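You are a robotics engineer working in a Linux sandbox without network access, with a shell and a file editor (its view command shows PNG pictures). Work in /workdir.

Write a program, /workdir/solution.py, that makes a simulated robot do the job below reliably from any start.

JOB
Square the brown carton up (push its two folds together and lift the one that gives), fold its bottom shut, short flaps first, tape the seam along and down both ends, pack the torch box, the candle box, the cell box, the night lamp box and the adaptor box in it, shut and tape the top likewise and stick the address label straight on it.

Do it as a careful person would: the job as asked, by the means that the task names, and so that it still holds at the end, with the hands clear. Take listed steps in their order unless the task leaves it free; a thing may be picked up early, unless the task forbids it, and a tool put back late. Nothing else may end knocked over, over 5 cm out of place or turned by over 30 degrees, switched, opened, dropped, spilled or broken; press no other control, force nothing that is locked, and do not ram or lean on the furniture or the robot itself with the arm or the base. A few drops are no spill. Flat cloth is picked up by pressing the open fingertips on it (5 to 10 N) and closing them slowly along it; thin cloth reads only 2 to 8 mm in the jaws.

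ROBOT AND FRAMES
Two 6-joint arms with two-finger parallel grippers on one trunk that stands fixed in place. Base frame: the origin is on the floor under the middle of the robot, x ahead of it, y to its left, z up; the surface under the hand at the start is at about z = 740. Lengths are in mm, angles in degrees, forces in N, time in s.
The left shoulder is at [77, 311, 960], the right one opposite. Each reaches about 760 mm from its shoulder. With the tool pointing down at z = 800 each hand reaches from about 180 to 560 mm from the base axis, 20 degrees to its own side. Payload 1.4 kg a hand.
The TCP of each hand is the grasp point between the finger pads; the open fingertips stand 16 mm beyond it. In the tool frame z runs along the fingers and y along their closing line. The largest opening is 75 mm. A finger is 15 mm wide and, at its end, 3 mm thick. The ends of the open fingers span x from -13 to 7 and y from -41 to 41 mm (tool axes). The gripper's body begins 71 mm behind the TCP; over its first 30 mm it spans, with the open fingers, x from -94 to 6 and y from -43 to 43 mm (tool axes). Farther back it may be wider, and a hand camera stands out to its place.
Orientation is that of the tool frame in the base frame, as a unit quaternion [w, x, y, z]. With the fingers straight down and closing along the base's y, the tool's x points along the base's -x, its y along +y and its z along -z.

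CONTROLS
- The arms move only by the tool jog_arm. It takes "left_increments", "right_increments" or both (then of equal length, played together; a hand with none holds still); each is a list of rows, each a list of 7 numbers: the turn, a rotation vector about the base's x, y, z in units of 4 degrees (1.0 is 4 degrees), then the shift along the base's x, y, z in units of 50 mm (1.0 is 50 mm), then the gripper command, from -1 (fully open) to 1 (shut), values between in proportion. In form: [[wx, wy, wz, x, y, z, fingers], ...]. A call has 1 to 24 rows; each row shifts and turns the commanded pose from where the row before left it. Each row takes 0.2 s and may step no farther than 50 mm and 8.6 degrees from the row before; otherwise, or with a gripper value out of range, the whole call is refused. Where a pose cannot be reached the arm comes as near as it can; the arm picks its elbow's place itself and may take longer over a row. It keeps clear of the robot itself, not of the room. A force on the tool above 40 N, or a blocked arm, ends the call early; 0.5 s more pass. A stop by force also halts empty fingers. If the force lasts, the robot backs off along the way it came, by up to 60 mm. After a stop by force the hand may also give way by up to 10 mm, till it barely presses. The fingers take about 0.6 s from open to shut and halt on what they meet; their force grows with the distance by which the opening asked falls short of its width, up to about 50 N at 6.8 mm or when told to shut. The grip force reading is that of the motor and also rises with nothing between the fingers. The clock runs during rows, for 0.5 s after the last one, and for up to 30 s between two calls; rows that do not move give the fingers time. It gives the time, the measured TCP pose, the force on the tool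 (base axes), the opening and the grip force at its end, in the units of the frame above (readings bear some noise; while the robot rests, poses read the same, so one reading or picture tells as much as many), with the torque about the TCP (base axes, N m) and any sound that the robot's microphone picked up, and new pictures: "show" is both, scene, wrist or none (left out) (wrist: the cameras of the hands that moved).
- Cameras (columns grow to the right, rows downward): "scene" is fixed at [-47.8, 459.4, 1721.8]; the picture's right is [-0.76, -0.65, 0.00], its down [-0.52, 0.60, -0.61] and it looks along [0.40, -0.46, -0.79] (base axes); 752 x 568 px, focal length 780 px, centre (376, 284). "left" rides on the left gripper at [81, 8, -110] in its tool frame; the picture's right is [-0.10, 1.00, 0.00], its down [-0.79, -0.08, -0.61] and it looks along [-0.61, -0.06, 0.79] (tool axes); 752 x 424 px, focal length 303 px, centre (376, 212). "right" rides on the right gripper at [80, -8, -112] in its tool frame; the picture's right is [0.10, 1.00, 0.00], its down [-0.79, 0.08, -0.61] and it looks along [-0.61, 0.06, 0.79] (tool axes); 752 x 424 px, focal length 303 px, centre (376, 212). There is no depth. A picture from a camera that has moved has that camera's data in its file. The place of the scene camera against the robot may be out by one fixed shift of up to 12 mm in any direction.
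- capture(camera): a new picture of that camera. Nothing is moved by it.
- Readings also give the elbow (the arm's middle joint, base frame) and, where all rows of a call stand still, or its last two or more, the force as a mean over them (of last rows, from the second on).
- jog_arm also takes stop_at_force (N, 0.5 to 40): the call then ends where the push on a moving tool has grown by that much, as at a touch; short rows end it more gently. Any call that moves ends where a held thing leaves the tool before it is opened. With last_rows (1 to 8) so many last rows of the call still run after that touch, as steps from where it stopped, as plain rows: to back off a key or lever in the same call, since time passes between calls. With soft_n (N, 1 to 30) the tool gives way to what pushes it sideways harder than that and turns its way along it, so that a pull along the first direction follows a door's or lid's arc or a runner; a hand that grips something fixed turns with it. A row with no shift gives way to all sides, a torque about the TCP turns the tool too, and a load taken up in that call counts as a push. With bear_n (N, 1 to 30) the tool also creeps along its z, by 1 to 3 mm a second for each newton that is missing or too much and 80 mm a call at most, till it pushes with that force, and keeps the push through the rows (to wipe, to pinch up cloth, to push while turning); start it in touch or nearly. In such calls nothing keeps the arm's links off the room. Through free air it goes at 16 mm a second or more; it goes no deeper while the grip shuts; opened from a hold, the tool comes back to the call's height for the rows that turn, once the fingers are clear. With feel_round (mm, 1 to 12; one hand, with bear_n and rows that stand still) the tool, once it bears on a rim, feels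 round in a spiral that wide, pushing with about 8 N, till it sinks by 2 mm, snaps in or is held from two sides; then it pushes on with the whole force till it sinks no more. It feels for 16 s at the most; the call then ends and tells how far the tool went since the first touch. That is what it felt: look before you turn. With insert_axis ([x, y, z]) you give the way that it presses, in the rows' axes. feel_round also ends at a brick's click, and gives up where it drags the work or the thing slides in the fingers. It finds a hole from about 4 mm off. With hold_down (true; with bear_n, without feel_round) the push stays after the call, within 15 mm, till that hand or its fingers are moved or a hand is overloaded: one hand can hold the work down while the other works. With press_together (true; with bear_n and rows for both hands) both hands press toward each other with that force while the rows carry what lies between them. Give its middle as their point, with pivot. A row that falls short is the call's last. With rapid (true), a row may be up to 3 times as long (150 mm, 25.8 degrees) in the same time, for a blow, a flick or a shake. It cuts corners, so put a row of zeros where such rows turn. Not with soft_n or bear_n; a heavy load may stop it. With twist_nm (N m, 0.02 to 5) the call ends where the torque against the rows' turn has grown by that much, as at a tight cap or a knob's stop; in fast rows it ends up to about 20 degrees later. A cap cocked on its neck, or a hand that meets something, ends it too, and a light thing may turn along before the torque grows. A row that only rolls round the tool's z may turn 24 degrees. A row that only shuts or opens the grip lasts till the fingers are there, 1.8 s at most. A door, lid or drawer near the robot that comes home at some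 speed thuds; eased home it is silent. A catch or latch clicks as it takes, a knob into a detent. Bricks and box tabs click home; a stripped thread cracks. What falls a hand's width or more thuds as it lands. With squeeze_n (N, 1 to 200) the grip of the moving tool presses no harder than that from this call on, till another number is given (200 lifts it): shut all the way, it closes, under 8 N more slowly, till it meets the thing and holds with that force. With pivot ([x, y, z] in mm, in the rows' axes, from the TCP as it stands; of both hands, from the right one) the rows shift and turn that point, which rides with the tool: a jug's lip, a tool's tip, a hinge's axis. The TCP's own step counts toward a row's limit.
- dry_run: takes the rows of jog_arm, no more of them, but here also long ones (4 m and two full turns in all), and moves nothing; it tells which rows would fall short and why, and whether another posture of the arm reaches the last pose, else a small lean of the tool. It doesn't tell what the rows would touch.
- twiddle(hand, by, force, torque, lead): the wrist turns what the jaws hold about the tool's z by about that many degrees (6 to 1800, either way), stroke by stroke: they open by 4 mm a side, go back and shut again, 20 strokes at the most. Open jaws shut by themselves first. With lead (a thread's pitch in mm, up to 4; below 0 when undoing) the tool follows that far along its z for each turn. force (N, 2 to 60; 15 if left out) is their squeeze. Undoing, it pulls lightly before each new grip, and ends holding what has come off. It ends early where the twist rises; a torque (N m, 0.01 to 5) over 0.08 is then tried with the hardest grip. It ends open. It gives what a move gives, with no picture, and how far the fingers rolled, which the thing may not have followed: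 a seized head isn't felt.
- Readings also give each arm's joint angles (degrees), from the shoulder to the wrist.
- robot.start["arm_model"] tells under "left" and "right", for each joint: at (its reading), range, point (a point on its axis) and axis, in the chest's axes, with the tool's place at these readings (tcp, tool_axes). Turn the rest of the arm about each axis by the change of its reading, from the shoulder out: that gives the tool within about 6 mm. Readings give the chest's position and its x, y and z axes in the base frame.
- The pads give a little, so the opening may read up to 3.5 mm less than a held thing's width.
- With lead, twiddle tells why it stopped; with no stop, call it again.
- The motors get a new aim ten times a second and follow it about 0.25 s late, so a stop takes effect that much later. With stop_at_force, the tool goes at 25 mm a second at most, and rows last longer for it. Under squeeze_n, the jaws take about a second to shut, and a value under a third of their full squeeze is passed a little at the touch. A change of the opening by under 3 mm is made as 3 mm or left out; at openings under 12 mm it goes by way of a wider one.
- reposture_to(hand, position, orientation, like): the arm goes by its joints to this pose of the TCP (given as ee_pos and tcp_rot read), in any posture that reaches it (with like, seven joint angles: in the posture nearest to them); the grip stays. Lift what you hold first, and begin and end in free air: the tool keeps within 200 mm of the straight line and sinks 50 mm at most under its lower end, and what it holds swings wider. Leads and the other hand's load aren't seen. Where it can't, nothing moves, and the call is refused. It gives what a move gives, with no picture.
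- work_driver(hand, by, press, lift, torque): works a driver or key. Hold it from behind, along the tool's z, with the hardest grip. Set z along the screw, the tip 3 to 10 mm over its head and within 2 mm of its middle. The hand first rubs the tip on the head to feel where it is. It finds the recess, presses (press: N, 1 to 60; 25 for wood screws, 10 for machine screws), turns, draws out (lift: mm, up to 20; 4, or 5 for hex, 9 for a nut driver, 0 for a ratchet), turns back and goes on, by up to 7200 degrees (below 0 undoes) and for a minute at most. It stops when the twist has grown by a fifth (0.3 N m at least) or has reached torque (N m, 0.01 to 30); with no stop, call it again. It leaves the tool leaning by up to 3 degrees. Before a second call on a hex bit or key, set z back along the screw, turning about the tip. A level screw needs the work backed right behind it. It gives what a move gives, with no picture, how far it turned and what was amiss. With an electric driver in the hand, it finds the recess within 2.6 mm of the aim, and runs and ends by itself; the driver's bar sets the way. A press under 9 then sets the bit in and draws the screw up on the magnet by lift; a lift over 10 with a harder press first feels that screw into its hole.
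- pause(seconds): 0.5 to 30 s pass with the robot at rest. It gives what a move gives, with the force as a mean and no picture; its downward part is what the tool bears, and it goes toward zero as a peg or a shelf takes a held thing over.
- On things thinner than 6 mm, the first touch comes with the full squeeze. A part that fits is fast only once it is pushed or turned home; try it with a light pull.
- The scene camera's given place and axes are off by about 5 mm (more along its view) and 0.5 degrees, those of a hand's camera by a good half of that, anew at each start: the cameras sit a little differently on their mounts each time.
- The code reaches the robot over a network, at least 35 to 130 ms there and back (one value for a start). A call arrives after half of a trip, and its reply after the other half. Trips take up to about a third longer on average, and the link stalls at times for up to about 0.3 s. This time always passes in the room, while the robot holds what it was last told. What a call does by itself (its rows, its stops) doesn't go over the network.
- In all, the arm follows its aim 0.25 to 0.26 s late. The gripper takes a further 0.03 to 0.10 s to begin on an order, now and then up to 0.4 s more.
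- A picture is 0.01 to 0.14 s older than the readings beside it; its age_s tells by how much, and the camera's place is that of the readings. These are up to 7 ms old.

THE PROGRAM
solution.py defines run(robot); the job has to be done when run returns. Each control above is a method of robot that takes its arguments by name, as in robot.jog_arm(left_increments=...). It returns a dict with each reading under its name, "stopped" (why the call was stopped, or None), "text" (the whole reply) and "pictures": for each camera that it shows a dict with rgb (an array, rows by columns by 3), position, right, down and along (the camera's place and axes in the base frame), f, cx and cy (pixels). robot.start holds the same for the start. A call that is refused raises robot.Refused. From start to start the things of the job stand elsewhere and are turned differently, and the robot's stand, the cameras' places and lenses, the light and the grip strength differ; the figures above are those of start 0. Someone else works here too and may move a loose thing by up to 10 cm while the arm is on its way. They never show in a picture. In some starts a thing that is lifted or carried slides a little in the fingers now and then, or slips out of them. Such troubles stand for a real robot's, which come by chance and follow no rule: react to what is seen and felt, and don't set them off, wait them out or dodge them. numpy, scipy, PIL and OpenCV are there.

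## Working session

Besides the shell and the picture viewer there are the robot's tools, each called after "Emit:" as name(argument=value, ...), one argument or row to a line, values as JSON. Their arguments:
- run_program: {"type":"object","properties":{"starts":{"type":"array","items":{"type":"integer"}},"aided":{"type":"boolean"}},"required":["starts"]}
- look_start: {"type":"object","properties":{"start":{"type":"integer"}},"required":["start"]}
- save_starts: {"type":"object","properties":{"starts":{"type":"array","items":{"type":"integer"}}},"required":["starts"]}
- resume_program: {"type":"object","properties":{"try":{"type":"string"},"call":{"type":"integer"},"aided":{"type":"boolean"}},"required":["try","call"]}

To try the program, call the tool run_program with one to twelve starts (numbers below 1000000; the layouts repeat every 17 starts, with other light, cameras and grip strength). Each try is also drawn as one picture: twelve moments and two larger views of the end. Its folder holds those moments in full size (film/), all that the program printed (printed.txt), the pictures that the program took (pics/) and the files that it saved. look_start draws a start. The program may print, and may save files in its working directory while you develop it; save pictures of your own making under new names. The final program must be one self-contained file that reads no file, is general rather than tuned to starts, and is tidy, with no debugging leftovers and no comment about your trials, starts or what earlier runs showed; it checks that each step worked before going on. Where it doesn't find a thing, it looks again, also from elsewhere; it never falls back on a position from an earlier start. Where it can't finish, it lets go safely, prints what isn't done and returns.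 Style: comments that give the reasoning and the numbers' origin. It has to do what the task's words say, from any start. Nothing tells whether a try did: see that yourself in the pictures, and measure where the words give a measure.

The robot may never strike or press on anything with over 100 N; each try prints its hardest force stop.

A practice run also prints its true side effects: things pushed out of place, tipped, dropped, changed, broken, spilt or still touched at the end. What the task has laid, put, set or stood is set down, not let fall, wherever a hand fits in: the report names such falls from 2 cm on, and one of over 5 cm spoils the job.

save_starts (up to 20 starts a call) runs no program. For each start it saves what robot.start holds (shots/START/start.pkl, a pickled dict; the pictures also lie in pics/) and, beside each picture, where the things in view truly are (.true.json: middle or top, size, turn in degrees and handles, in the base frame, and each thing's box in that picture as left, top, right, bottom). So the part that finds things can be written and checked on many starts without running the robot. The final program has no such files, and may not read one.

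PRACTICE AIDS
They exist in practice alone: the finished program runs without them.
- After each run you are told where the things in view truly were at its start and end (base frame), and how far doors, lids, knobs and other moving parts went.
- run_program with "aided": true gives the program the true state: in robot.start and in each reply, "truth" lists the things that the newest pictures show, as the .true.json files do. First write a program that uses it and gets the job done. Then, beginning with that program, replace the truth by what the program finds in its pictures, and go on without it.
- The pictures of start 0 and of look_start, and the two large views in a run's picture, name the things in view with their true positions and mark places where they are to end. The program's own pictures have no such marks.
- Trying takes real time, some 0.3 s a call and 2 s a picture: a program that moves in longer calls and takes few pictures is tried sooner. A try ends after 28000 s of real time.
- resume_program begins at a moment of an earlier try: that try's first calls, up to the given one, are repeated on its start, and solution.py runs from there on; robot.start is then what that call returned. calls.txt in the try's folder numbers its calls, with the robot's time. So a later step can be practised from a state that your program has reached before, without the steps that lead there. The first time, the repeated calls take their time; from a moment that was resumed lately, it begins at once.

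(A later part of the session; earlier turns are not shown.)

```bash
cd /workdir; cat src/g_watch.py; cat src/c_motion.py
```

```text
# ---------------------------------------------------------------------------------------------
# Keeping track of things. All are found once; each is measured again just before it is touched.
# ---------------------------------------------------------------------------------------------

# Joint angles from which a hand sees the table. Each joint varies widely, so its error shows.
SURVEY = ((-10, 0, 75, 75, 100, -65), (10, 15, 60, 70, 85, -95), (60, -15, 120, 65, 130, -90),
          (65, 15, 85, 70, 120, -100), (65, 0, 100, 70, 145, 0), (45, 10, 70, 75, 80, 75),
          (65, 20, 75, 55, 105, 105), (0, 20, 95, 45, 30, 100), (-20, -5, 105, 55, 25, 90))
REST = (-20, -10, 90, 76, 62, -42)      # high up and to the side, looking at the middle
# Until the table has been seen, the arms keep above all that could stand on it or beside it.
UNSEEN = [block((500, 0, 790), (700, 1600, 120)), block((760, 0, 880), (400, 1600, 280)),
          block((500, 720, 830), (700, 400, 200)), block((500, -780, 850), (700, 400, 300))]
SLIDES = vec(50, 50, 0, 0, 0, 20)       # how a thing on the table may differ from what is expected
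PROVEN = 0.7                            # a wrongly placed outline meets edges along 0.6 of it at most


def carton_freedom(corner=6.0, flaps=6.0, tilt=0.7):
    return np.r_[50, 50, 2 * tilt, tilt, tilt, 20, corner, np.broadcast_to(flaps, 4), [4 * tilt] * 4]


FLAT = carton_freedom(0, 0, 0)


class Watcher(Planner):
    """A planner that learns from pictures where the things are."""

    def __init__(self, robot):
        super().__init__(robot)
        self.cameras = {name: Camera(name) for name in CAMERA_ERRORS}

    def view(self, name):
        view = View(self.cameras[name], self.robot.capture(camera=name)["pictures"][name], self.arm)
        self.cameras[name].mount = view.mount
        return view

    def rest(self, *hands):
        for hand in hands:
            if np.abs(self.arm[hand].q - REST).max() > 5:
                self.travel(hand, self.arm[hand].tool_pose(REST))
            if not self.arm[hand].anchored:
                self.anchor(hand)

    def table_margin(self, points, pose=None):
        """How far all of the points lie inside the table's edges."""
        local = place_all(inverse(self.things["table"].pose if pose is None else pose), points)
        return (TABLE_SIZE / 2 - np.abs(local))[..., :2].min((-1, -2))

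    def tour(self, again):
        self.things = {"unseen": Thing(np.eye(4), UNSEEN)}
        self.rest(*HANDS)
        views = []
        for hand in HANDS:
            for q in SURVEY:
                self.travel(hand, self.arm[hand].tool_pose(q + again * vec(-8, -3, -2, 0, -8, 0)), opening=0)
                views.append(self.view(hand))
            self.rest(hand)
        return views + [self.view("scene")]

    def calibrate(self, names, views, reaches):
        """Measure these things together with the errors of the arms and cameras."""
        things = fit([self.things[name] for name in names], [FLAT] + [SLIDES] * (len(names) - 1),
                     views, self.blocks("table", *names), reaches, calibrate=True)
        self.things.update(zip(names, things))
        for hand, arm in self.arm.items():
            errors = self.cameras[hand].errors
            arm.base, arm.offset = Linkage(hand, errors[BASE]).base, errors[JOINTS]

    def find_table(self, views):
        """The wall behind it and the floor before it are greyish too, so its edges decide."""
        self.things["board"] = self.locate("board", [board_at(shift(780, 50, BOARD_LEVEL))], views, SLIDES, 300, 30)
        points, board = corners(self.things["carton"].blocks()), origin(self.things["board"].pose)

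        def possible(poses):    # under all but a flap of the carton, with the leaflet on its back half
            return (self.table_margin(points, poses) > -FLAP) & (np.abs(board[0] - origin(poses)[..., 0] - 190) < 85)

        def best(tables):
            return max((fit([table], [SLIDES], views, BODY, (20, 5))[0] for table in tables), key=lambda t: t.proof)

        table = best(find(table_at(shift(570, y, TABLE)), views, (170, 120), 6, possible) for y in (-280, -100, 80))
        poses = table.pose @ shift(np.arange(-420, 421, 35), 0, 0)
        self.things["table"] = best([table] + [table.but(pose=pose) for pose in poses if possible(pose)])

    def survey(self, attempt=0):
        """Find everything. The flat carton, large and of known size, serves as a calibration chart."""
        views = self.tour(attempt)
        for camera in self.cameras.values():
            camera.grey = np.median(np.vstack([v.table_shades() for v in views if v.camera is camera]), 0)
        flat = Carton(np.eye(4)).lying(shift(400, 0, TABLE), 2.0)
        self.things = {"carton": find(flat, views, (220, 300), 60)}
        self.calibrate(["carton"], views, (60, 25, 8, 4))
        self.find_table(views)
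        table = self.things["table"].pose @ shift(0, 0, -TABLE)
        wanted = {"gun": Gun(table @ shift(0, 0, GUN_LEVEL)),
                  "feeder": feeder_at(table @ shift(0, 0, LABEL_LEVEL))}
        wanted.update({name: Box(name, table @ raised(TABLE + size[2] / 2)) for name, size in BOXES.items()})
        for name, thing in wanted.items():
            self.things[name] = self.locate(name, [thing], views, SLIDES, TABLE_SIZE[:2] / 2,
                                            90 if name in BOXES else 45)
        self.calibrate(["carton"] + [name for name in ("gun", "feeder", *BOXES)
                                     if self.things[name].proof > PROVEN], views, (6, 4))
        missing = [name for name, thing in self.things.items() if thing.proof < PROVEN and name != "table"]
        if missing:
            raise Trouble("not found: " + ", ".join(missing))

    def locate(self, name, guesses, views, freedom, reach, turn):
        """The best fitting of the guesses, taken as they are or moved to where their colour shows."""
        others, found, tried = self.blocks(name, "table") + self.carried(), [], []

        def untried(poses):
            return gaps(vec(*origin(poses).T, 0), others + tried) > 10

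        def proof():
            return max([thing.proof for thing in found], default=0)

        for guess in guesses:
            if np.max(reach) < 200 and proof() < 0.85:
                found += [fit([guess], [freedom], views, others, reaches)[0] for reaches in ((7, 4), (20, 7, 4))]
        for enough in (0.85, 0.75, PROVEN, PROVEN):
            spots = []
            for guess in guesses:
                if proof() < enough:
                    rough = find(guess, views, reach, turn, untried)
                    found += fit([rough], [freedom], views, others, (30, 10, 4))
                    spots.append(block(origin(rough.pose), (30, 30, 30)))
            tried += spots
        best = max(found, key=lambda thing: thing.proof)
        if name in BOXES and best.proof < 0.85:     # a shadow or the table's edge may run beside it
            for aside, turned in ((-7, -5), (-7, 5), (7, -5), (7, 5)):
                found += fit([best.but(pose=best.pose @ shift(0, aside, 0) @ rz(turned))], [freedom], views, others, (7, 4))
        return max(found, key=lambda thing: thing.proof)

    def in_sight(self, hand, tools, opening, points, blocks):
        """The share of the points that the hand's camera would see from each of the tool poses."""
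        mount = self.cameras[hand].mount
        eyes = origin(tools @ mount)[..., None, :]
        rays, distances = unit(points - eyes), norm(points - eyes)
        local = rays @ (tools @ mount)[..., :3, :3]
        seen = (np.abs(local[..., :2]) < local[..., 2:] * (1.1, 0.62)).all(-1)    # the picture's edges
        seen &= depth_along(eyes, rays, blocks) > distances
        other = sparse(self.balls(OTHER[hand])) + (0, 0, 0, 15)
        for balls in (move_balls(tools, hand_balls(opening)[:-7] + (0, 0, 0, 4)), other):
            centres = balls[..., :3] - eyes
            along = rays @ np.swapaxes(centres, -1, -2)
            aside = (norm(centres) ** 2 - balls[..., 3] ** 2)[..., None, :] - along**2
            seen &= ~((aside < 0) & (along > 0) & (along < distances[..., None])).any(-1)
        return seen.mean(-1)

    def face(self, hand, points, hiding, distance, elsewhere=False):
        """Take a hand to where its camera sees the points, from about that far."""
        arm, blocks, middle = self.arm[hand], self.blocks(), points.mean(0)
        mount = self.cameras[hand].mount
        bearing, eye = atan2(*(middle - origin(arm.base))[1::-1]), origin(arm.pose @ mount)

        def tools(rows):
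            swing, lean, roll, across, down, far = np.moveaxis(rows, -1, 0)
            target = place(mount, unit(vec(across, down, 1)) * far[..., None] * distance)
            return shift(middle) @ rz(bearing + swing) @ ry(-lean) @ DOWN @ rz(roll) @ shift(-target)

        def risk(rows):
            poses = tools(rows)
            sight = unit(middle - origin(poses @ mount))
            # Seen aslant and from the hand's own side, walls and flaps show their height.
            cost = 2 * (1 - self.in_sight(hand, poses, 0, points, hiding))
            cost += norm(sight - unit(vec(0.45, 0.5 * MIRROR[hand], -0.75))) ** 2
            cost += 0.3 * (rows[:, 5] - 1) ** 2 + 0.03 * norm(arm.joints(poses)[0] - arm.q) / 60
            cost += elsewhere * np.exp(-norm(origin(poses @ mount) - eye) / 100)
            return 0.15 * cost + self.risk({hand: poses}, 0, blocks, margin=25)

        row = choose(risk, (-70, -10, -110, -0.8, -0.55, 0.7), (70, 80, 110, 0.8, 0.1, 1.4), "look", 300, 6)
        log("  view", hand, "%.2f" % self.in_sight(hand, tools(row), 0, points, hiding), origin(tools(row) @ mount) - middle, arm.joints(tools(row))[0].round())  # DEBUG
        self.travel(hand, tools(row), opening=0)

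    def glance(self, name, cameras, freedom=SLIDES, guesses=(), reach=130, turn=45):
        """Measure a thing from where the cameras are now. False if it doesn't show well enough."""
        views = [self.view(camera) for camera in cameras]
        thing = self.locate(name, [self.things[name], *guesses], views, freedom, reach, turn)
        if name == "carton" and freedom[7] >= 10:
            thing, = fit([find_flaps(thing, views)], [freedom], views, self.blocks(name, "table") + self.carried(), (7, 4))
        good = thing.proof > PROVEN and thing.doubt[:2].max() < 3
        judge(self, name, thing)  # DEBUG
        if good:
            self.things[name] = thing
        return good

    def shows(self, colour, points, cameras):
        """The share of the points at which the cameras see this colour."""
        seen = sum(sample(view.map_of(colour), view.project(points) / 2).sum((0, 1)) for view in map(self.view, cameras))
        log("  shows", colour, "%.2f" % (seen[0] / (seen[1] + 1)), seen)  # DEBUG
        return seen[0] / (seen[1] + 1)

    def hover(self, hand, name, pose_for, opening=FULL_OPENING):
        """Go to a pose next to a thing, and make sure that nobody has moved it meanwhile."""
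        planned = self.things[name]
        for _ in range(2):
            before = self.things[name]
            self.travel(hand, pose_for(before), opening=opening)
            if not self.glance(name, [hand, "scene"]):
                self.look(name, [hand])
                break
            if self.things[name].away_from(planned) > 35:   # the grip has to be planned anew
                break
            if self.things[name].away_from(before) < 12:
                return
        raise Trouble("the %s has been moved" % name)

    def confirm_carton(self):
        """With the hands about to touch the carton, make sure that nobody has moved it meanwhile."""
        before = self.things["carton"]
        if self.glance("carton", CAMERA_ERRORS, carton_freedom(1, 2)) and self.things["carton"].away_from(before) > 12:
            raise Trouble("the carton has been moved")
        self.things["carton"] = before

    def check_hold(self, hand, cameras, noticeable):
        """Measure how the held thing sits in the fingers. It can only slide and turn along the pads."""
        arm, views = self.arm[hand], [self.view(camera) for camera in cameras]
        gripped = arm.held.but(pose=arm.pose @ arm.held.pose, hand=arm.pose)
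        unmoved, seen = (fit([gripped], [vec(5, 1, 5, 0.7, turn, 0.7)], views, self.blocks("table"), reaches)[0]
                         for turn, reaches in ((0.3, (5,)), (6, (20, 8, 4))))
        slid = inverse(arm.pose) @ seen.pose @ inverse(arm.held.pose); log("  held", arm.holds, origin(slid), rotation_vector(slid), seen.away_from(gripped)); judge(self, arm.holds, seen); gripped.proof = unmoved.proof; judge(self, arm.holds, gripped)  # DEBUG
        if unmoved.proof < min(PROVEN, seen.proof - 0.12) and seen.proof > 0.6 and seen.away_from(gripped) > noticeable:
            arm.held.pose = inverse(arm.pose) @ seen.pose
            log("  !! hold corrected")  # DEBUG

    def look(self, name, hands, freedom=SLIDES, guesses=()):
        """Go and measure a thing. If it isn't where it should be, look from elsewhere and wider."""
        thing, hiding = self.things[name], self.blocks(name, "table")
        points = np.random.default_rng(0).permutation(corners(thing.blocks()))[:24]
        distance = 160 + 0.7 * norm(np.ptp(points, axis=0))
        for again in range(4):
            for hand in hands:
                self.face(hand, points, hiding, distance + 50 * again, elsewhere=again > 0)
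            shapes = [*guesses, *thing.tumbled()] if again else guesses
            leaning = np.pad(again * vec(0, 0, 2, 3, 3), (0, len(freedom) - 5))
            if self.glance(name, (*hands, "scene"), freedom + leaning, shapes, 130 + 60 * again**2, 45 + 45 * again):
                return self.things[name]
        raise Trouble("the %s can't be found" % name)

    def drag(self, name):
        """Draw a thing nearer and into the open, with the fingertips on the part to be gripped.
        A row is how far it goes in x and y, and the hand's turn and lean."""
        thing, others = self.things[name], self.blocks(name)
        pose, half = part = thing.blocks()[0]
        top = origin(raised(100) @ pose)
        top = top + DOWNWARD * depth_along(top, DOWNWARD, [part])

        def way(row):
            return vec(row[..., 0], row[..., 1], 0)

        def touch(row, share, height=0):    # pressed behind its middle, a box does not roll over
            point = top + (0, 0, height) + share * way(row) - 0.3 * half.min() * unit(way(row))
            return touching(rz(row[..., 2]) @ ry(-row[..., 3]) @ DOWN, point, DOWNWARD, 10)

        def risk(hand, rows):
            now, midway, end = (gaps(move_balls(shift(share * way(rows)), fill([part], 30)), others).min(-1)
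                                for share in (0, 0.4, 1))
            total = nearness(end, 25) + 0.3 * nearness(midway - np.minimum(now, 10), 5) + 0.05 * (rows[:, 3] / 20) ** 2
            total = total + 0.5 * nearness(way(rows) @ unit(ARM_BASE[hand] - top), 70)
            total = total + nearness(self.table_margin((top + way(rows))[:, None]) - 20, 10)
            return total + sum(self.risk({hand: touch(rows, share)[0]}, 10, others, alone=True) for share in (0, 1))

        bounds = (-70, -70, -120, -10), (70, 70, 120, 55)
        hand = min(HANDS, key=lambda hand: least(partial(risk, hand), *bounds)[0])
        row = choose(partial(risk, hand), *bounds, "drag the " + name)
        self.rest(OTHER[hand])
        self.travel(hand, touch(row, 0, 30)[0], opening=10)
        self.settle({hand: touch(row, 0, 8)[0]}, 2.5)
        for share, force in ((0, 5), (0.5, 5), (1, 5), (1, 1)):
            pose, spot = touch(row, share)
            self.move({hand: pose}, {hand: (force * (DOWNWARD + 0.5 * np.sign(share) * unit(way(row))), spot)}, 50)
        self.move({hand: touch(row, 1, 40)[0]}, speed=150)
        thing.pose = shift(way(row)) @ thing.pose
        self.look(name, [hand])

    def get_at(self, name, plan):
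        """Plan a grip on a thing. Where there is no room for any, the thing is dragged out first."""
        for _ in range(2):
            try:
                return plan()
            except Trouble:
                self.drag(name)
        return plan()


# ---------------------------------------------------------------------------------------------
# Moving. The joints are soft, so the command leads them: by their give under the force that is
# wanted, by their friction, and by whatever lag the last reading still showed.
# ---------------------------------------------------------------------------------------------

FRICTION = vec(0.15, 0.5, 0.35, 0.25, 0.25, 0.25)   # degrees by which a moving joint trails
ROW_TIME, ROW_SHIFT, ROW_TURN, ROWS = 0.2, 48.0, 8.3, 24
NO_PUSH = (vec(0, 0, 0), vec(0, 0, 0))


class Trouble(Exception):
    """A step has not worked."""


class Arm(Linkage):
    """What is known about one arm. Readings and commands are those of the `ideal` linkage."""

    least_bend = 12.0       # toward a pose that is out of reach, the elbow keeps off its stop

    def __init__(self, hand):
        super().__init__(hand)
        self.ideal = Linkage(hand)
        self.offset = np.zeros(6)       # true joint angles less their readings
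        self.reading = self.command = None
        self.anchored = False           # whether the command is known, not just estimated
        self.opening = self.width = FULL_OPENING
        self.force = np.zeros(3)
        self.lag = np.zeros(6)
        self.sense = np.zeros(6)        # the way in which each joint last moved
        self.push = NO_PUSH             # (force in base axes, point in the tool frame)
        self.weight = NO_PUSH           # likewise, to bear what is carried
        self.holds = self.held = None   # the name of what is carried, and that thing

    @property
    def q(self):
        return self.ideal.joints(self.reading)[0] + self.offset

    @property
    def pose(self):
        return self.tool_pose(self.q)

    @property
    def load(self):
        return None if self.held is None else fill(self.held.blocks(), 45)

    def spare(self, q):
        return np.minimum(super().spare(q), super().spare(q - self.offset))

    def lead(self, q, push):
        return sum(self.give(q, *load) for load in (push, self.weight) if load is not NO_PUSH) - self.offset

    def commands(self, path, push):
        """The joint commands that take the arm through the joint angles of `path`."""
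        out, before = [self.ideal.joints(self.command)[0]], self.q
        for q in path:
            self.sense = np.where(np.abs(q - before) > 0.15, np.sign(q - before), self.sense)
            out.append(np.clip(q + self.lead(q, push) + self.lag + FRICTION * self.sense,
                               JOINT_LOW + [0, 0, 2, 0, 0, 0], JOINT_HIGH))
            before = q
        self.push = push
        return np.array(out)

    def lag_now(self):
        return (self.ideal.joints(self.command)[0] - self.q - self.lead(self.q, self.push)
                - FRICTION * self.sense)


class Motion:
    """Both arms, moved along paths of joint angles."""

    def __init__(self, robot):
        self.robot, self.heard = robot, ""
        self.elbow_room = 0.0       # the added room that plans leave round the arms
        self.arm = {hand: Arm(hand) for hand in HANDS}
        self.read(robot.start)
        for hand, arm in self.arm.items():
            arm.opening = arm.width
            self.anchor(hand)

    def read(self, reply):
        self.reply = reply
        self.heard += "".join(line for line in reply["text"].splitlines() if "heard" in line)
        for hand, arm in self.arm.items():
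            arm.reading = shift(reply[hand + "_ee_pos"])
            arm.reading[:3, :3] = Rotation.from_quat(np.roll(reply[hand + "_tcp_rot"], -1)).as_matrix()
            arm.width, arm.force = reply[hand + "_width"], vec(*reply[hand + "_contact_force"])

    def send(self, poses, **options):
        """Command these poses, one a row. False if the robot would not go all the way."""
        rows = {}
        for hand, way in poses.items():
            arm, way = self.arm[hand], np.concatenate([[self.arm[hand].command], way])
            turns = rotation_vector(way[1:] @ inverse(way[:-1])) / 4
            fingers = np.full((len(turns), 1), np.clip(1 - 2 * arm.opening / FULL_OPENING, -1, 1))
            rows[hand] = np.hstack([turns, np.diff(origin(way), axis=0) / 50, fingers]).tolist()
            arm.command = way[-1]
        for first in range(0, len(turns), ROWS):
            part = {hand + "_increments": r[first:first + ROWS] for hand, r in rows.items()}
            self.read(self.robot.jog_arm(**part, **options))
            stopped = self.reply["stopped"]
            if stopped or "out of reach" in self.reply["text"]:
                for hand in HANDS if stopped else poses:
                    self.anchor(hand)
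                if stopped:
                    raise Trouble(str(stopped))
                return False
        return True

    def anchor(self, hand):
        """After a call has ended early the command is unknown; this sets it to the reading."""
        arm, reply = self.arm[hand], self.reply
        arm.command, arm.lag, arm.push, arm.anchored = arm.reading, np.zeros(6), NO_PUSH, True
        try:
            self.read(self.robot.reposture_to(
                hand=hand, position=list(reply[hand + "_ee_pos"]),
                orientation=list(reply[hand + "_tcp_rot"]), like=list(reply[hand + "_joint angles"])))
        except self.robot.Refused:
            arm.anchored = False
            arm.command = arm.ideal.tool_pose(arm.q - arm.offset + arm.give(arm.q, -arm.force, (0, 0, 0)))

    def follow(self, paths, pushes=None, speed=80.0, learn=0.0):
        """Take the arms through equally long paths of joint angles, ending with the given pushes.

        `learn` is the share of a free hand's remaining error that later commands make up for."""
        knots = {h: self.arm[h].commands(path, (pushes or {}).get(h, NO_PUSH))
                 for h, path in paths.items()}
        count = len(next(iter(knots.values())))

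        def poses_at(times):
            return {h: self.arm[h].ideal.tool_pose(vec(*[np.interp(times, range(count), j) for j in k.T]))
                    for h, k in knots.items()}

        fine = np.linspace(0, count - 1, 24 * count)
        step = min(ROW_SHIFT, speed * ROW_TIME)
        turn = min(ROW_TURN, step / 3)      # a degree swings the wrist by about 3 mm
        lengths = np.max([np.maximum(norm(np.diff(origin(p), axis=0)) / step,
                                     norm(rotation_vector(p[1:] @ inverse(p[:-1]))) / turn)
                          for p in poses_at(fine).values()], 0)
        along = np.r_[0, np.cumsum(lengths + 1e-9)]
        # Fast moves begin and end with shorter rows, so that the soft wrist does not swing.
        ramp = [0.3, 0.65] if speed > 100 and along[-1] > 1 else []
        sizes = np.cumsum(ramp + [1] * int(np.ceil(along[-1] - 2 * sum(ramp))) + ramp[::-1])
        done = self.send(poses_at(np.interp(sizes / sizes[-1] * along[-1], along, fine)))
        for arm in [self.arm[hand] for hand in paths if done]:
            if not arm.push[0].any():
                arm.lag = arm.lag + learn * (arm.lag_now() - arm.lag)
        return done

    def move(self, poses, pushes=None, speed=80.0, learn=0.0):
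        """The same for one tool pose, or a list of them, for each hand."""
        paths = {h: self.arm[h].joints(np.reshape(p, (-1, 4, 4)))[0] for h, p in poses.items()}
        return self.follow(paths, pushes, speed, learn)

    def settle(self, poses, within=1.5, speed=80.0):
        """Go to poses in free air and correct until the fingertips are there."""
        for _ in range(4):
            self.move(poses, speed=speed, learn=0.9)
            if any(int(newtons) > 7 for newtons in re.findall(r"leant on .* up to (\d+) N", self.reply["text"])):
                self.elbow_room += 10
                raise Trouble("something is in the arm's way")
            if any(norm(self.arm[hand].force) > 15 for hand in poses):     # more than the joints' friction
                raise Trouble("something is in the hand's way")
            if all(norm(origin(self.arm[h].pose) - origin(p)) < within for h, p in poses.items()):
                break

    def relax(self, *hands):
        """Forget the lag that was learnt under a load."""
        for hand in hands:
            self.arm[hand].lag = np.zeros(6)

    def fingers(self, hand, opening, squeeze=200, rows=3):
        """Open or shut one hand at rest; gives the width that it then reads."""
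        arm = self.arm[hand]
        arm.opening = opening
        self.send({hand: [arm.command] * rows}, squeeze_n=squeeze)
        return arm.width

    def wait(self, seconds):
        self.read(self.robot.pause(seconds=seconds))
```

```bash
cd /workdir; sed -n 1,400p src/h_carton.py
```

```text
# ---------------------------------------------------------------------------------------------
# Squaring the carton up. It lies flat on one long wall. The hands push its two folds together,
# and the right one lifts its fold as that gives. Dead flat, the folds are in line and only jam;
# so it is first opened a little with the left hand on the ledge that shows of the lower layer.
# A row is the left hand's (lean, tilt, place) and the right one's (pitch, place).
# ---------------------------------------------------------------------------------------------

LEDGE = -(DEPTH / 2 + FLAP)     # where the lower long flap ends, 4 mm beyond the short one on it
CAGE = 29.5, 51.0               # how far from the fold the fingertips lie on its two walls
BESIDE = 27.0                   # drawn out this far, the lower finger passes the fold by 1 cm
AJAR = 7.0                      # from this angle on, the folds give to a push
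CRACKED = 36.0                  # any wider, and the upper layer meets the hand on the ledge
WALL_STOP = 135.0               # creases spring back by a third, so from here to square
# 20 N let the table's friction take the other hand's push. The tips' sloping end would slide off
# the ledge without a push ahead.
PINNING = vec(4, 0, -20)
SQUARING_BOUNDS = {False: ((17, -35, -20, -10, -42), (24, 15, 35, 45, -30)),    # flat
                   True: ((-15, -25, 0, -10, -42), (45, 25, 0, 45, 20))}        # ajar


def pin(bed, row, ahead, height):
    """Shut fingertips on the ledge, turned by 9 degrees so that their roots clear the rising flaps."""
    attitude = bed @ ry(-row[..., 0]) @ rx(row[..., 1]) @ rz(-99) @ DOWN
    return touching(attitude, place(bed, vec(LEDGE + ahead, row[..., 2], height)), DOWNWARD)


def chock(bed, row, angle, out=0, height=0):
    """Shut fingertips on the table, against the lower fold. They lean away as its wall rises."""
    attitude = bed @ rx(-max(0, angle - 58)) @ ry(-row[..., 0]) @ rz(row[..., 1]) @ DOWN
    return touching(attitude, place(bed, vec(row[..., 4], LENGTH / 2 + 9 + out, height)), DOWNWARD)


def cage_width(angle):
    """The fingers open with the fold; held still, they would wedge on it."""
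    return min(norm(vec(CAGE[1] - CAGE[0] * cos(max(angle, 55)), CAGE[0] * sin(max(angle, 55)))), FULL_OPENING)


def cage(bed, row, angle, out=0):
    """The lower finger lies on the rising wall, the upper one on the wall that it lifts."""
    pitch, along, steep = row[..., 3], row[..., 4], max(angle, 55)
    lean = atan2(CAGE[0] * sin(steep), CAGE[1] - CAGE[0] * cos(steep))
    point = vec(along, CAGE[0] * cos(steep) - LENGTH / 2 - WIDTH * cos(angle) - out * cos(angle / 2),
                max(7 * (angle > AJAR), 2 * CARD + WIDTH * sin(angle) + out * sin(angle / 2) - CAGE[0] * sin(steep)))
    spot = vec(10 * np.tanh(pitch / 5) - 3, -cage_width(angle) / 2, TIP)
    return bed @ shift(point) @ rx(lean) @ ry(-pitch) @ DOWN @ shift(-spot), spot


def crowding(bot, balls):
    """The risk for a carton that takes up these balls. A box only costs the work of moving it."""
    return nearness(gaps(balls, bot.blocks("carton", *BOXES) + BODY).min(-1), 4) + sum(
        0.15 * above(-gaps(balls, bot.things[name].blocks()).min(-1), -12, 6) for name in BOXES if name in bot.things)


def make_room(bot, balls):
    for name in BOXES:
        if name in bot.things and gaps(balls, bot.things[name].blocks()).min() < 3:
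            move_box(bot, name, balls)
            bot.rest("left")


def sweep(carton):
    """Balls that fill what the carton takes up while it is squared, in the frame of its bed.
    The hands push it up to 2 cm ahead."""
    left_hand = [vec(np.linspace(LEDGE, -LEDGE, 7), LENGTH / 2 + 25, 35, 15), vec((-20, 15, 50), LENGTH / 2 + 80, 45, 20)]
    return np.vstack([fill(carton.lying(shift(ahead, 0, 0), angle).blocks(), spacing) for angle, spacing, ahead
                      in ((2, 60, 0), (25, 120, 20), (45, 120, 20), (90, 250, 10), (WALL_STOP, 250, 0))] + left_hand)


def squaring_risk(bot, bed, start, rows):
    others, ajar = bot.blocks("carton"), start > AJAR
    best, play = ((0, 0, 0, 0, -15), (25, 25, 1, 20, 25)) if ajar else ((17, 0, 20, 0, -35), (2, 15, 20, 20, 20))
    total = 0.02 * (((rows[:, :5] - best) / play) ** 2).sum(-1)
    for angle in (start, 50, 100, WALL_STOP) if ajar else (start, 25):
        tools, openings = {"right": cage(bed, rows, angle, BESIDE * (angle == start))[0]}, {"left": 0, "right": cage_width(angle)}
        if angle <= 100:
            tools["left"] = (chock(bed, rows, angle) if ajar else pin(bed, rows, -12 * (angle == start), CARD))[0]
        walls = [(bed @ pose, half) for pose, half in bot.things["carton"].lying(np.eye(4), angle).blocks()]
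        pushes = {"left": (PINNING / (1 + (ajar or angle == start)), vec(0, 0, TIP))}
        total = total + 0.7 * bot.risk(tools, openings, others, walls, alone=angle > 100, pushes=pushes)
    # Afterwards a hand has to get at the flaps, between them and the robot's deck.
    total = total + (not ajar) * nearness(place(bed, (LEDGE, 0, 0))[..., 0] - 242, 10)
    return total + nearness(bot.table_margin(place_all(bed, vec(LEDGE - 12, (-20, 40), 0))), 5)


def slide_carton(bot, goal, room):
    """Draw the flat carton over the table with the fingertips of both hands pressed on it, after
    clearing its way and the balls of `room`."""
    carton = bot.things["carton"]
    bed, flat = carton.bed(), fill(carton.lying(np.eye(4), 2).blocks(), 40)
    step = inverse(bed) @ goal

    def way(share, early):
        """Each of the two shifts and the turn may come early or late, to get round what is near."""
        done = share + early * min(share, 1 - share)
        return bed @ shift(origin(step) * done) @ rz(rotation_vector(step)[2] * done[..., 2])

    def passing(early):
        return np.concatenate([move_balls(way(share, early), flat) for share in np.linspace(0.2, 0.8, 5)], -2)

    early = least(lambda rows: crowding(bot, passing(rows)) + 0.02 * norm(rows), (-1,) * 3, (1,) * 3, 60, 3)[1]
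    make_room(bot, np.vstack([passing(early), room]))

    def touches(rows, share):
        found = {}
        for hand, row in zip(HANDS, np.split(rows, 2, -1)):
            frame = way(share, early) @ shift(row[..., 0], -WIDTH / 2 - 120 * MIRROR[hand], 3 * CARD)
            found[hand] = touching(frame @ rz(row[..., 1]) @ ry(-row[..., 2]) @ DOWN, origin(frame), DOWNWARD, 40)
        return found

    def tools(rows, share, height=0):
        return {hand: raised(height) @ pose for hand, (pose, _) in touches(rows, share).items()}

    def risk(rows):
        return (sum(bot.risk(tools(rows, share), 40, bot.blocks("carton")) for share in (0, 0.5, 1))
                + 0.03 * ((rows / ((50, 200, 20) * 2)) ** 2).sum(-1))

    rows = choose(risk, (-40, -110, -10) * 2, (90, 110, 35) * 2, "slide the carton", 500, 9)
    log("  early", early)  # DEBUG
    for hand, tool in tools(rows, 0, 30).items():
        bot.travel(hand, tool, opening=40)
    for before, share, force in ((0, 0, 0), (0, 0, 8), (0, 0.5, 8), (0.5, 1, 8), (0.5, 1, 3)):
        # The friction of card on the table is 0.4.
        drags = {hand: 0.4 * unit(origin(tools(rows, share)[hand] - tools(rows, before)[hand])) for hand in HANDS}
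        bot.move(tools(rows, share), {hand: (force * (DOWNWARD + drags[hand]), spot)
                                      for hand, (_, spot) in touches(rows, share).items()}, 60)
    bot.move(tools(rows, 1, 40), speed=150)
    bot.things["carton"] = carton.lying(goal, 2)


def look_at_lying(bot):
    carton = bot.things["carton"]
    guesses = [carton.lying(carton.bed(), angle) for angle in (2, 20, 40, 60, 85)]
    return bot.look("carton", HANDS, carton_freedom(15, 0, 0), guesses)


def plan_squaring(bot):
    """The hands' row for the carton where it lies, after sliding it if they have no room there."""
    for bearable in (0.5, 0.9, 1.5, np.inf):
        carton = look_at_lying(bot)
        bed, (low, high) = carton.bed(), SQUARING_BOUNDS[carton.corner > AJAR]

        def beds(rows):
            return bed @ shift(rows[..., 5], rows[..., 6], 0) @ rz(rows[..., 7])

        def risk(rows):
            return (squaring_risk(bot, beds(rows), 2, rows) + 0.05 * norm(rows[:, 5:] / (60, 60, 15))
                    + crowding(bot, move_balls(beds(rows), sweep(carton))))

        here = partial(squaring_risk, bot, bed, carton.corner)
        # Sliding presses it flat again, so once it has begun to open more is put up with.
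        stay = carton.corner > AJAR or (least(here, low, high)[0] + crowding(bot, move_balls(bed, sweep(carton)))
                                        < bearable + (carton.corner > 4))
        goal = bed if stay else beds(choose(risk, low + (-200, -200, -30), high + (200, 200, 30), "square up", 600, 10))
        # Boxes are easier to get at now than when the carton stands next to them.
        room = np.vstack([move_balls(goal, sweep(carton)), work_place(bot, Carton(np.eye(4)))[1]])
        if stay:
            make_room(bot, room)
            return choose(here, low, high, "square up")
        slide_carton(bot, goal, room)


def pin_ledge(bot, bed, row):
    """Feel for the table, slide in until the upper layer stops the fingertips, and go down.
    How far down they get tells what they are on. Gives how far ahead they are."""
    def feel(ahead, force):
        pose, spot = pin(bed, row, ahead, 0)
        bot.move({"left": pose}, {"left": (rotate(bed, force), spot)}, 40)
        return place(inverse(bed) @ bot.arm["left"].pose, spot) - (LEDGE, 0, 0)

    bot.settle({"left": pin(bed, row, -12, 8)[0]}, 2.5)
    table, height, edge = feel(-12, (0, 0, -8))[2], 7.0, 0.0
    for _ in range(3):
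        bot.move({"left": pin(bed, row, edge - 10, table + height + 3)[0]}, speed=40)
        bot.settle({"left": pin(bed, row, edge - 8, table + height)[0]}, 1.0)
        bot.move({"left": pin(bed, row, edge + 3, table + height)[0]}, speed=20)
        log("  slid", place(inverse(bed) @ bot.arm["left"].pose, pin(bed, row, 0, 0)[1]))  # DEBUG
        reached, _, level = feel(edge + 5, (0.7, 0, -8)) - (0, 0, table)
        log("  pin", table, height, reached, level); peek(bot, "left")  # DEBUG
        if 1.4 < level < 5.2:
            return reached
        bot.move({"left": pin(bed, row, reached, table + 14)[0]}, speed=40)
        height, edge = (height - 2.5, edge) if level > CARD else (height + 2, reached + 5)
    raise Trouble("the lower layer could not be pinned")


def raise_fold(bot, row, angles, inward, left_hand=None, bending=2.5):
    """Lift the caged fold through these angles, while the left hand does what `left_hand` gives
    for each: a pose and a push. The push down the wall keeps the fold in the fingers, and the one
    along the arc bends the creases. Gives what the latter has come to, or 0 if the fold has slipped."""
    carton = bot.things["carton"]
    bed = carton.bed()
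    for angle in angles:
        pose, spot = cage(bed, row, angle)
        bot.arm["right"].opening = cage_width(angle - 5)
        poses, pushes = {"right": pose}, {"right": (rotate(bed @ rx(-angle), (0, inward(angle), bending)), spot)}
        if left_hand:
            poses["left"], pushes["left"] = left_hand(angle)
        done = bot.move(poses, pushes, 50)
        bot.things["carton"] = carton.lying(bed, angle)
        astray = rotate(inverse(bed @ rx(-angle)), place(bot.arm["right"].pose, spot) - place(pose, spot))
        log("  ", round(angle), astray.round(), bot.arm["right"].width, bot.arm["right"].force.round(), round(bending, 1)); angle == angles[-1] and peek(bot)  # DEBUG
        if astray[1] > 18 or not done:
            return 0
        bending = np.clip(bending - 0.1 * astray[2], 2, 2.5 + angle / 25)    # the hand gives by 0.1 N a mm
    return bending


def meet_fold(bot, row):
    """Bring the lower finger under the fold."""
    carton, arm = bot.things["carton"], bot.arm["right"]
    bed, spot = carton.bed(), cage(np.eye(4), row, carton.corner)[1]

    def at(out, height=0):
        return raised(height) @ cage(bed, row, carton.corner, out)[0]

    bot.fingers("right", cage_width(carton.corner), squeeze=14, rows=1)     # so that the fold can open them
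    bot.move({"right": at(BESIDE, 8)}, learn=0.8)
    if carton.corner > AJAR:
        bot.move({"right": at(18)}, speed=40)
        bot.move({"right": at(0)}, {"right": (rotate(bed, (0, 4, 0)), spot)}, 40)
        return
    # The flat fold is only 5 mm off the table, on which the rubber fingertip would stick.
    # So the finger feels for the table, and comes in just above it.
    bot.press("right", (at(BESIDE), spot), 2, 30)
    table = place(arm.pose - at(BESIDE), spot)[2]
    log("   table", table, arm.force)  # DEBUG
    bot.move({"right": at(BESIDE, table + 5)}, speed=40)
    bot.settle({"right": at(21, table + 2)}, 1.0)
    bot.move({"right": at(11, table + 2)}, speed=25)
    log("   meet", rotate(inverse(bed), place(arm.pose - at(11, table), spot)), arm.force)  # DEBUG
    bot.move({"right": at(6, table)}, {"right": (rotate(bed, (0, 2.5, -0.5)), spot)}, 40)
    log("   meet", rotate(inverse(bed), place(arm.pose - at(6, table), spot)), arm.force)  # DEBUG


def leave_fold(bot, row, kept):
    """Let the walls spring back to the share of their angle that they keep, and take the hand off."""
    carton = bot.things["carton"]
    bed, rest = carton.bed(), kept * carton.corner
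    bot.move({"right": [cage(bed, row, angle, 6)[0] for angle in np.linspace(carton.corner, rest - 4, 5)[1:]]
              + [raised(up) @ cage(bed, row, rest - 4, out)[0] for out, up in ((22, 0), (38, 3), (44, 25))]})
    bot.things["carton"] = carton.lying(bed, rest)


def crack_open(bot, row):
    bed = bot.things["carton"].bed()
    ahead = pin_ledge(bot, bed, row)
    pose, spot = pin(bed, row, ahead, CARD)
    bot.move({"left": pose}, {"left": (rotate(bed, PINNING), spot)}, 60)
    meet_fold(bot, row)
    if raise_fold(bot, row, (13, 25, CRACKED), lambda angle: 2 + angle / 20):
        bot.wait(5)
    leave_fold(bot, row, 0.38)
    bot.move({"left": [pin(bed, row, ahead - 2, 8)[0], pin(bed, row, -15, 16)[0], pin(bed, row, -22, 70)[0]]})


def push_open(bot, row):
    bed, start = bot.things["carton"].bed(), bot.things["carton"].corner

    def inward(angle):
        """At first the push has to point below the other fold, or the carton only tips. Once the
        wall is upright, it presses the carton on the table and frees the left hand."""
        return np.interp(angle, (25, 45, 75, 100, 112, WALL_STOP), (9, 6, 6, 12, 9, 3.5))

    def chocking(angle):
        pose, spot = chock(bed, row, angle)
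        return pose, (rotate(bed, (0, -0.6 * inward(angle) * cos(angle), -10)), spot)

    bot.settle({"left": chock(bed, row, start, 0, 6)[0]}, 2)
    bot.press("left", chock(bed, row, start), 10)
    meet_fold(bot, row)
    bending = raise_fold(bot, row, np.linspace(start, 100, int(abs(100 - start) / 13) + 2)[1:], inward, chocking)
    angle = bot.things["carton"].corner
    bot.move({"left": [chock(bed, row, angle, 6, 8)[0], chock(bed, row, angle, 25, 50)[0]]})
    bot.rest("left")
    if bending and raise_fold(bot, row, (112, 124, WALL_STOP), inward, None, min(bending, 3.5)):
        bot.wait(8)
    leave_fold(bot, row, 0.68 if bending else 0.5)


def square_up(bot, attempt):
    for _ in range(3):
        row = plan_squaring(bot)
        bed, start = bot.things["carton"].bed(), bot.things["carton"].corner
        bot.travel("right", raised(45) @ cage(bed, row, start, BESIDE)[0], opening=cage_width(start))
        bot.travel("left", (chock(bed, row, start, 8, 45) if start > AJAR else pin(bed, row, -18, 30))[0], opening=0)
        bot.confirm_carton()
        (push_open if start > AJAR else crack_open)(bot, row)
        if bot.things["carton"].corner > 70 and look_at_lying(bot).corner > 80:
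            return
    raise Trouble("the carton does not stay square")


# ---------------------------------------------------------------------------------------------
# Moving and turning the squared carton.
# ---------------------------------------------------------------------------------------------


def carry_carton(bot, goals):
    """Pinch one of the upper flaps and set the carton down at one of the goals. If no hand
    can turn a lying carton that far, it is stood up where it is."""
    carton, others = bot.things["carton"], bot.blocks("carton")
    shape = carton.but(pose=np.eye(4))
    rim = fill(shape.blocks(), 110)

    def way(goal, row, share):
        lift = row[..., 3] * min(1, 8 * share, 8 - 8 * share)
        return raised(lift) @ grounded(carton, between(carton.pose, goal, share))

    def pinch(side, row, out=0, slant=0):
        return (shape.flap(side) @ shift(CARD / 2, row[..., 0], FLAP - 10) @ ry(slant) @ raised(out) @ rx(row[..., 1])
                @ rz(90 + 180 * np.round(row[..., 2])) @ DOWN)

    def risk(hand, side, goal, rows):
        total = 0.02 * ((rows / (100, 60, 100, 50, 15)) ** 2).sum(-1)
        for share, out in ((0, 42), (0, 0), (0.2, 0), (0.45, 0), (0.8, 0), (1, 0), (1, 42)):
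            at = carton.but(pose=way(goal, rows, share))
            tool = at.pose @ pinch(side, rows, out, rows[:, 4] * (share == 0))
            total = total + 0.5 * bot.risk({hand: tool}, 36 * (share in (0, 1)), others + at.blocks([(side, UPPER)]),
                                           [at.panel(side, UPPER)], alone=True)
            if 0 < share < 1:
                total = total + nearness(gaps(move_balls(at.pose, rim), others + BODY).min(-1), 5)
        return total

    bounds = (-65, -70, 0, 14, 0), (65, 70, 1, 100, 22)
    heights = np.array([origin(carton.flap(side))[2] for side in range(4)])
    options = [(0, goal) for goal in goals]
    if abs(carton.pose[2, 2]) < 0.5:
        hinge = unit(np.cross(carton.pose[:3, 2], goals[0][:3, 2]))
        options.append((0.7, Thing(carton.pose, []).varied(np.r_[0, 0, 0, 90 * hinge]).pose))
    _, hand, side, goal = min(((cost + least(partial(risk, hand, side, goal), *bounds, 120, 3)[0], hand, side, goal)
                               for cost, goal in options for hand in HANDS
                               for side in np.flatnonzero(heights > heights.max() - 20)), key=lambda o: o[0])
    row = choose(partial(risk, hand, side, goal), *bounds, "carry the carton")
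    log("  by", hand, side)  # DEBUG
    bot.rest(OTHER[hand])
    bot.travel(hand, carton.pose @ pinch(side, row, 45, row[4]), opening=45)
    bot.confirm_carton()
    bot.settle({hand: carton.pose @ pinch(side, row, 0, row[4])}, 3)
    if bot.fingers(hand, 0) < 0.5:
        raise Trouble("the flap was missed")
    try:
        bot.move({hand: [way(goal, row, share) @ pinch(side, row) for share in np.linspace(0.2, 0.88, 7)]}, speed=120)
        bot.move({hand: raised(8) @ way(goal, row, 1) @ pinch(side, row)}, learn=0.9)
        bot.move({hand: raised(-2) @ way(goal, row, 1) @ pinch(side, row)}, speed=40)
    except Trouble:
        carton.pose = min(carton.pose, grounded(carton, goal),
                          key=lambda pose: norm(origin(pose @ pinch(side, row) - bot.arm[hand].pose)))
        raise
    bot.fingers(hand, 36)
    carton.pose = grounded(carton, goal)
    bot.relax(hand)
    bot.move({hand: carton.pose @ pinch(side, row, 48)}, speed=150)


def tip_over(bot):
    """Lay the carton on its far wall. A finger of each hand presses on a long wall; between these
    two points the carton swings as they lift its near end over the far one."""
    carton, others = bot.things["carton"], bot.blocks("carton")
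    start, foot = carton.pose, shift(LENGTH / 2, 0, LEDGE)

    def way(angle, lift=0):
        return raised(lift) @ start @ shift(-TIP_BACK * min(angle / 65, 1), 0, 0) @ foot @ ry(angle) @ inverse(foot)

    def touch(hand, row, angle, lift=0, out=0):
        side, flipped = -MIRROR[hand], np.round(row[..., 3])
        spot = vec(0, side * (1 - 2 * flipped) * FULL_OPENING / 2, TIP)     # the outer finger's pad
        attitude = (shift(-origin(start)) @ start @ ry(row[..., 0] + row[..., 2] * angle / 90)
                    @ rx(-side * row[..., 1]) @ rz(180 * flipped) @ DOWN)
        point = place(way(angle, lift), (20 - LENGTH / 2, side * (WIDTH / 2 + CARD + out), 15))
        return shift(point) @ attitude @ shift(-spot), spot

    def risk(rows):
        total = 0.1 * ((rows[:, [1, 5]] / 30) ** 2 + (rows[:, [2, 6]] / 90 - 1) ** 2).mean(-1)
        for angle in (0, 45, 90):
            tools = {hand: touch(hand, r, angle, 0, 12)[0] for hand, r in zip(HANDS, np.split(rows, 2, -1))}
            total = total + 0.5 * bot.risk(tools, FULL_OPENING, others + carton.but(pose=way(angle)).blocks())
        return total

    rows = choose(risk, (-80, 10, 0, 0) * 2, (0, 45, 90, 1) * 2, "turn the carton over", 900, 14)
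    rows = dict(zip(HANDS, np.split(rows, 2)))

    def poses(*steps):
        return {hand: [touch(hand, row, *step)[0] for step in steps] for hand, row in rows.items()}

    bot.rest("right")
    for hand, (pose,) in poses((0, 30, 20)).items():
        bot.travel(hand, pose, opening=FULL_OPENING)
    bot.confirm_carton()
    bot.settle({hand: pose for hand, (pose,) in poses((0, 0, 10)).items()}, 2.5)
    # The pads bear the carton's 1.1 N at a squeeze of 4 N; under more the soft wrists buckle.
    for steps, borne, speed in (([(0, 0)], 0, 40), ([(10, 0), (20, 0)], 0.3, 40),
                                ([(35, 5), (50, 10), (65, 10)], 0.5, 80), ([(75, 0), (90, -3)], 0, 50)):
        bot.move(poses(*steps), {hand: (rotate(start, (0, 4 * MIRROR[hand], borne)), touch(hand, row, 0)[1])
                                 for hand, row in rows.items()}, speed)
    bot.move(poses((90, 0, 15), (90, 0, 28)))
    bot.things["carton"] = carton.but(pose=way(90))
    if bot.look("carton", HANDS, carton_freedom(3, 2), [carton]).pose[2, 2] > 0.5:
        raise Trouble("the carton did not tip over")
```

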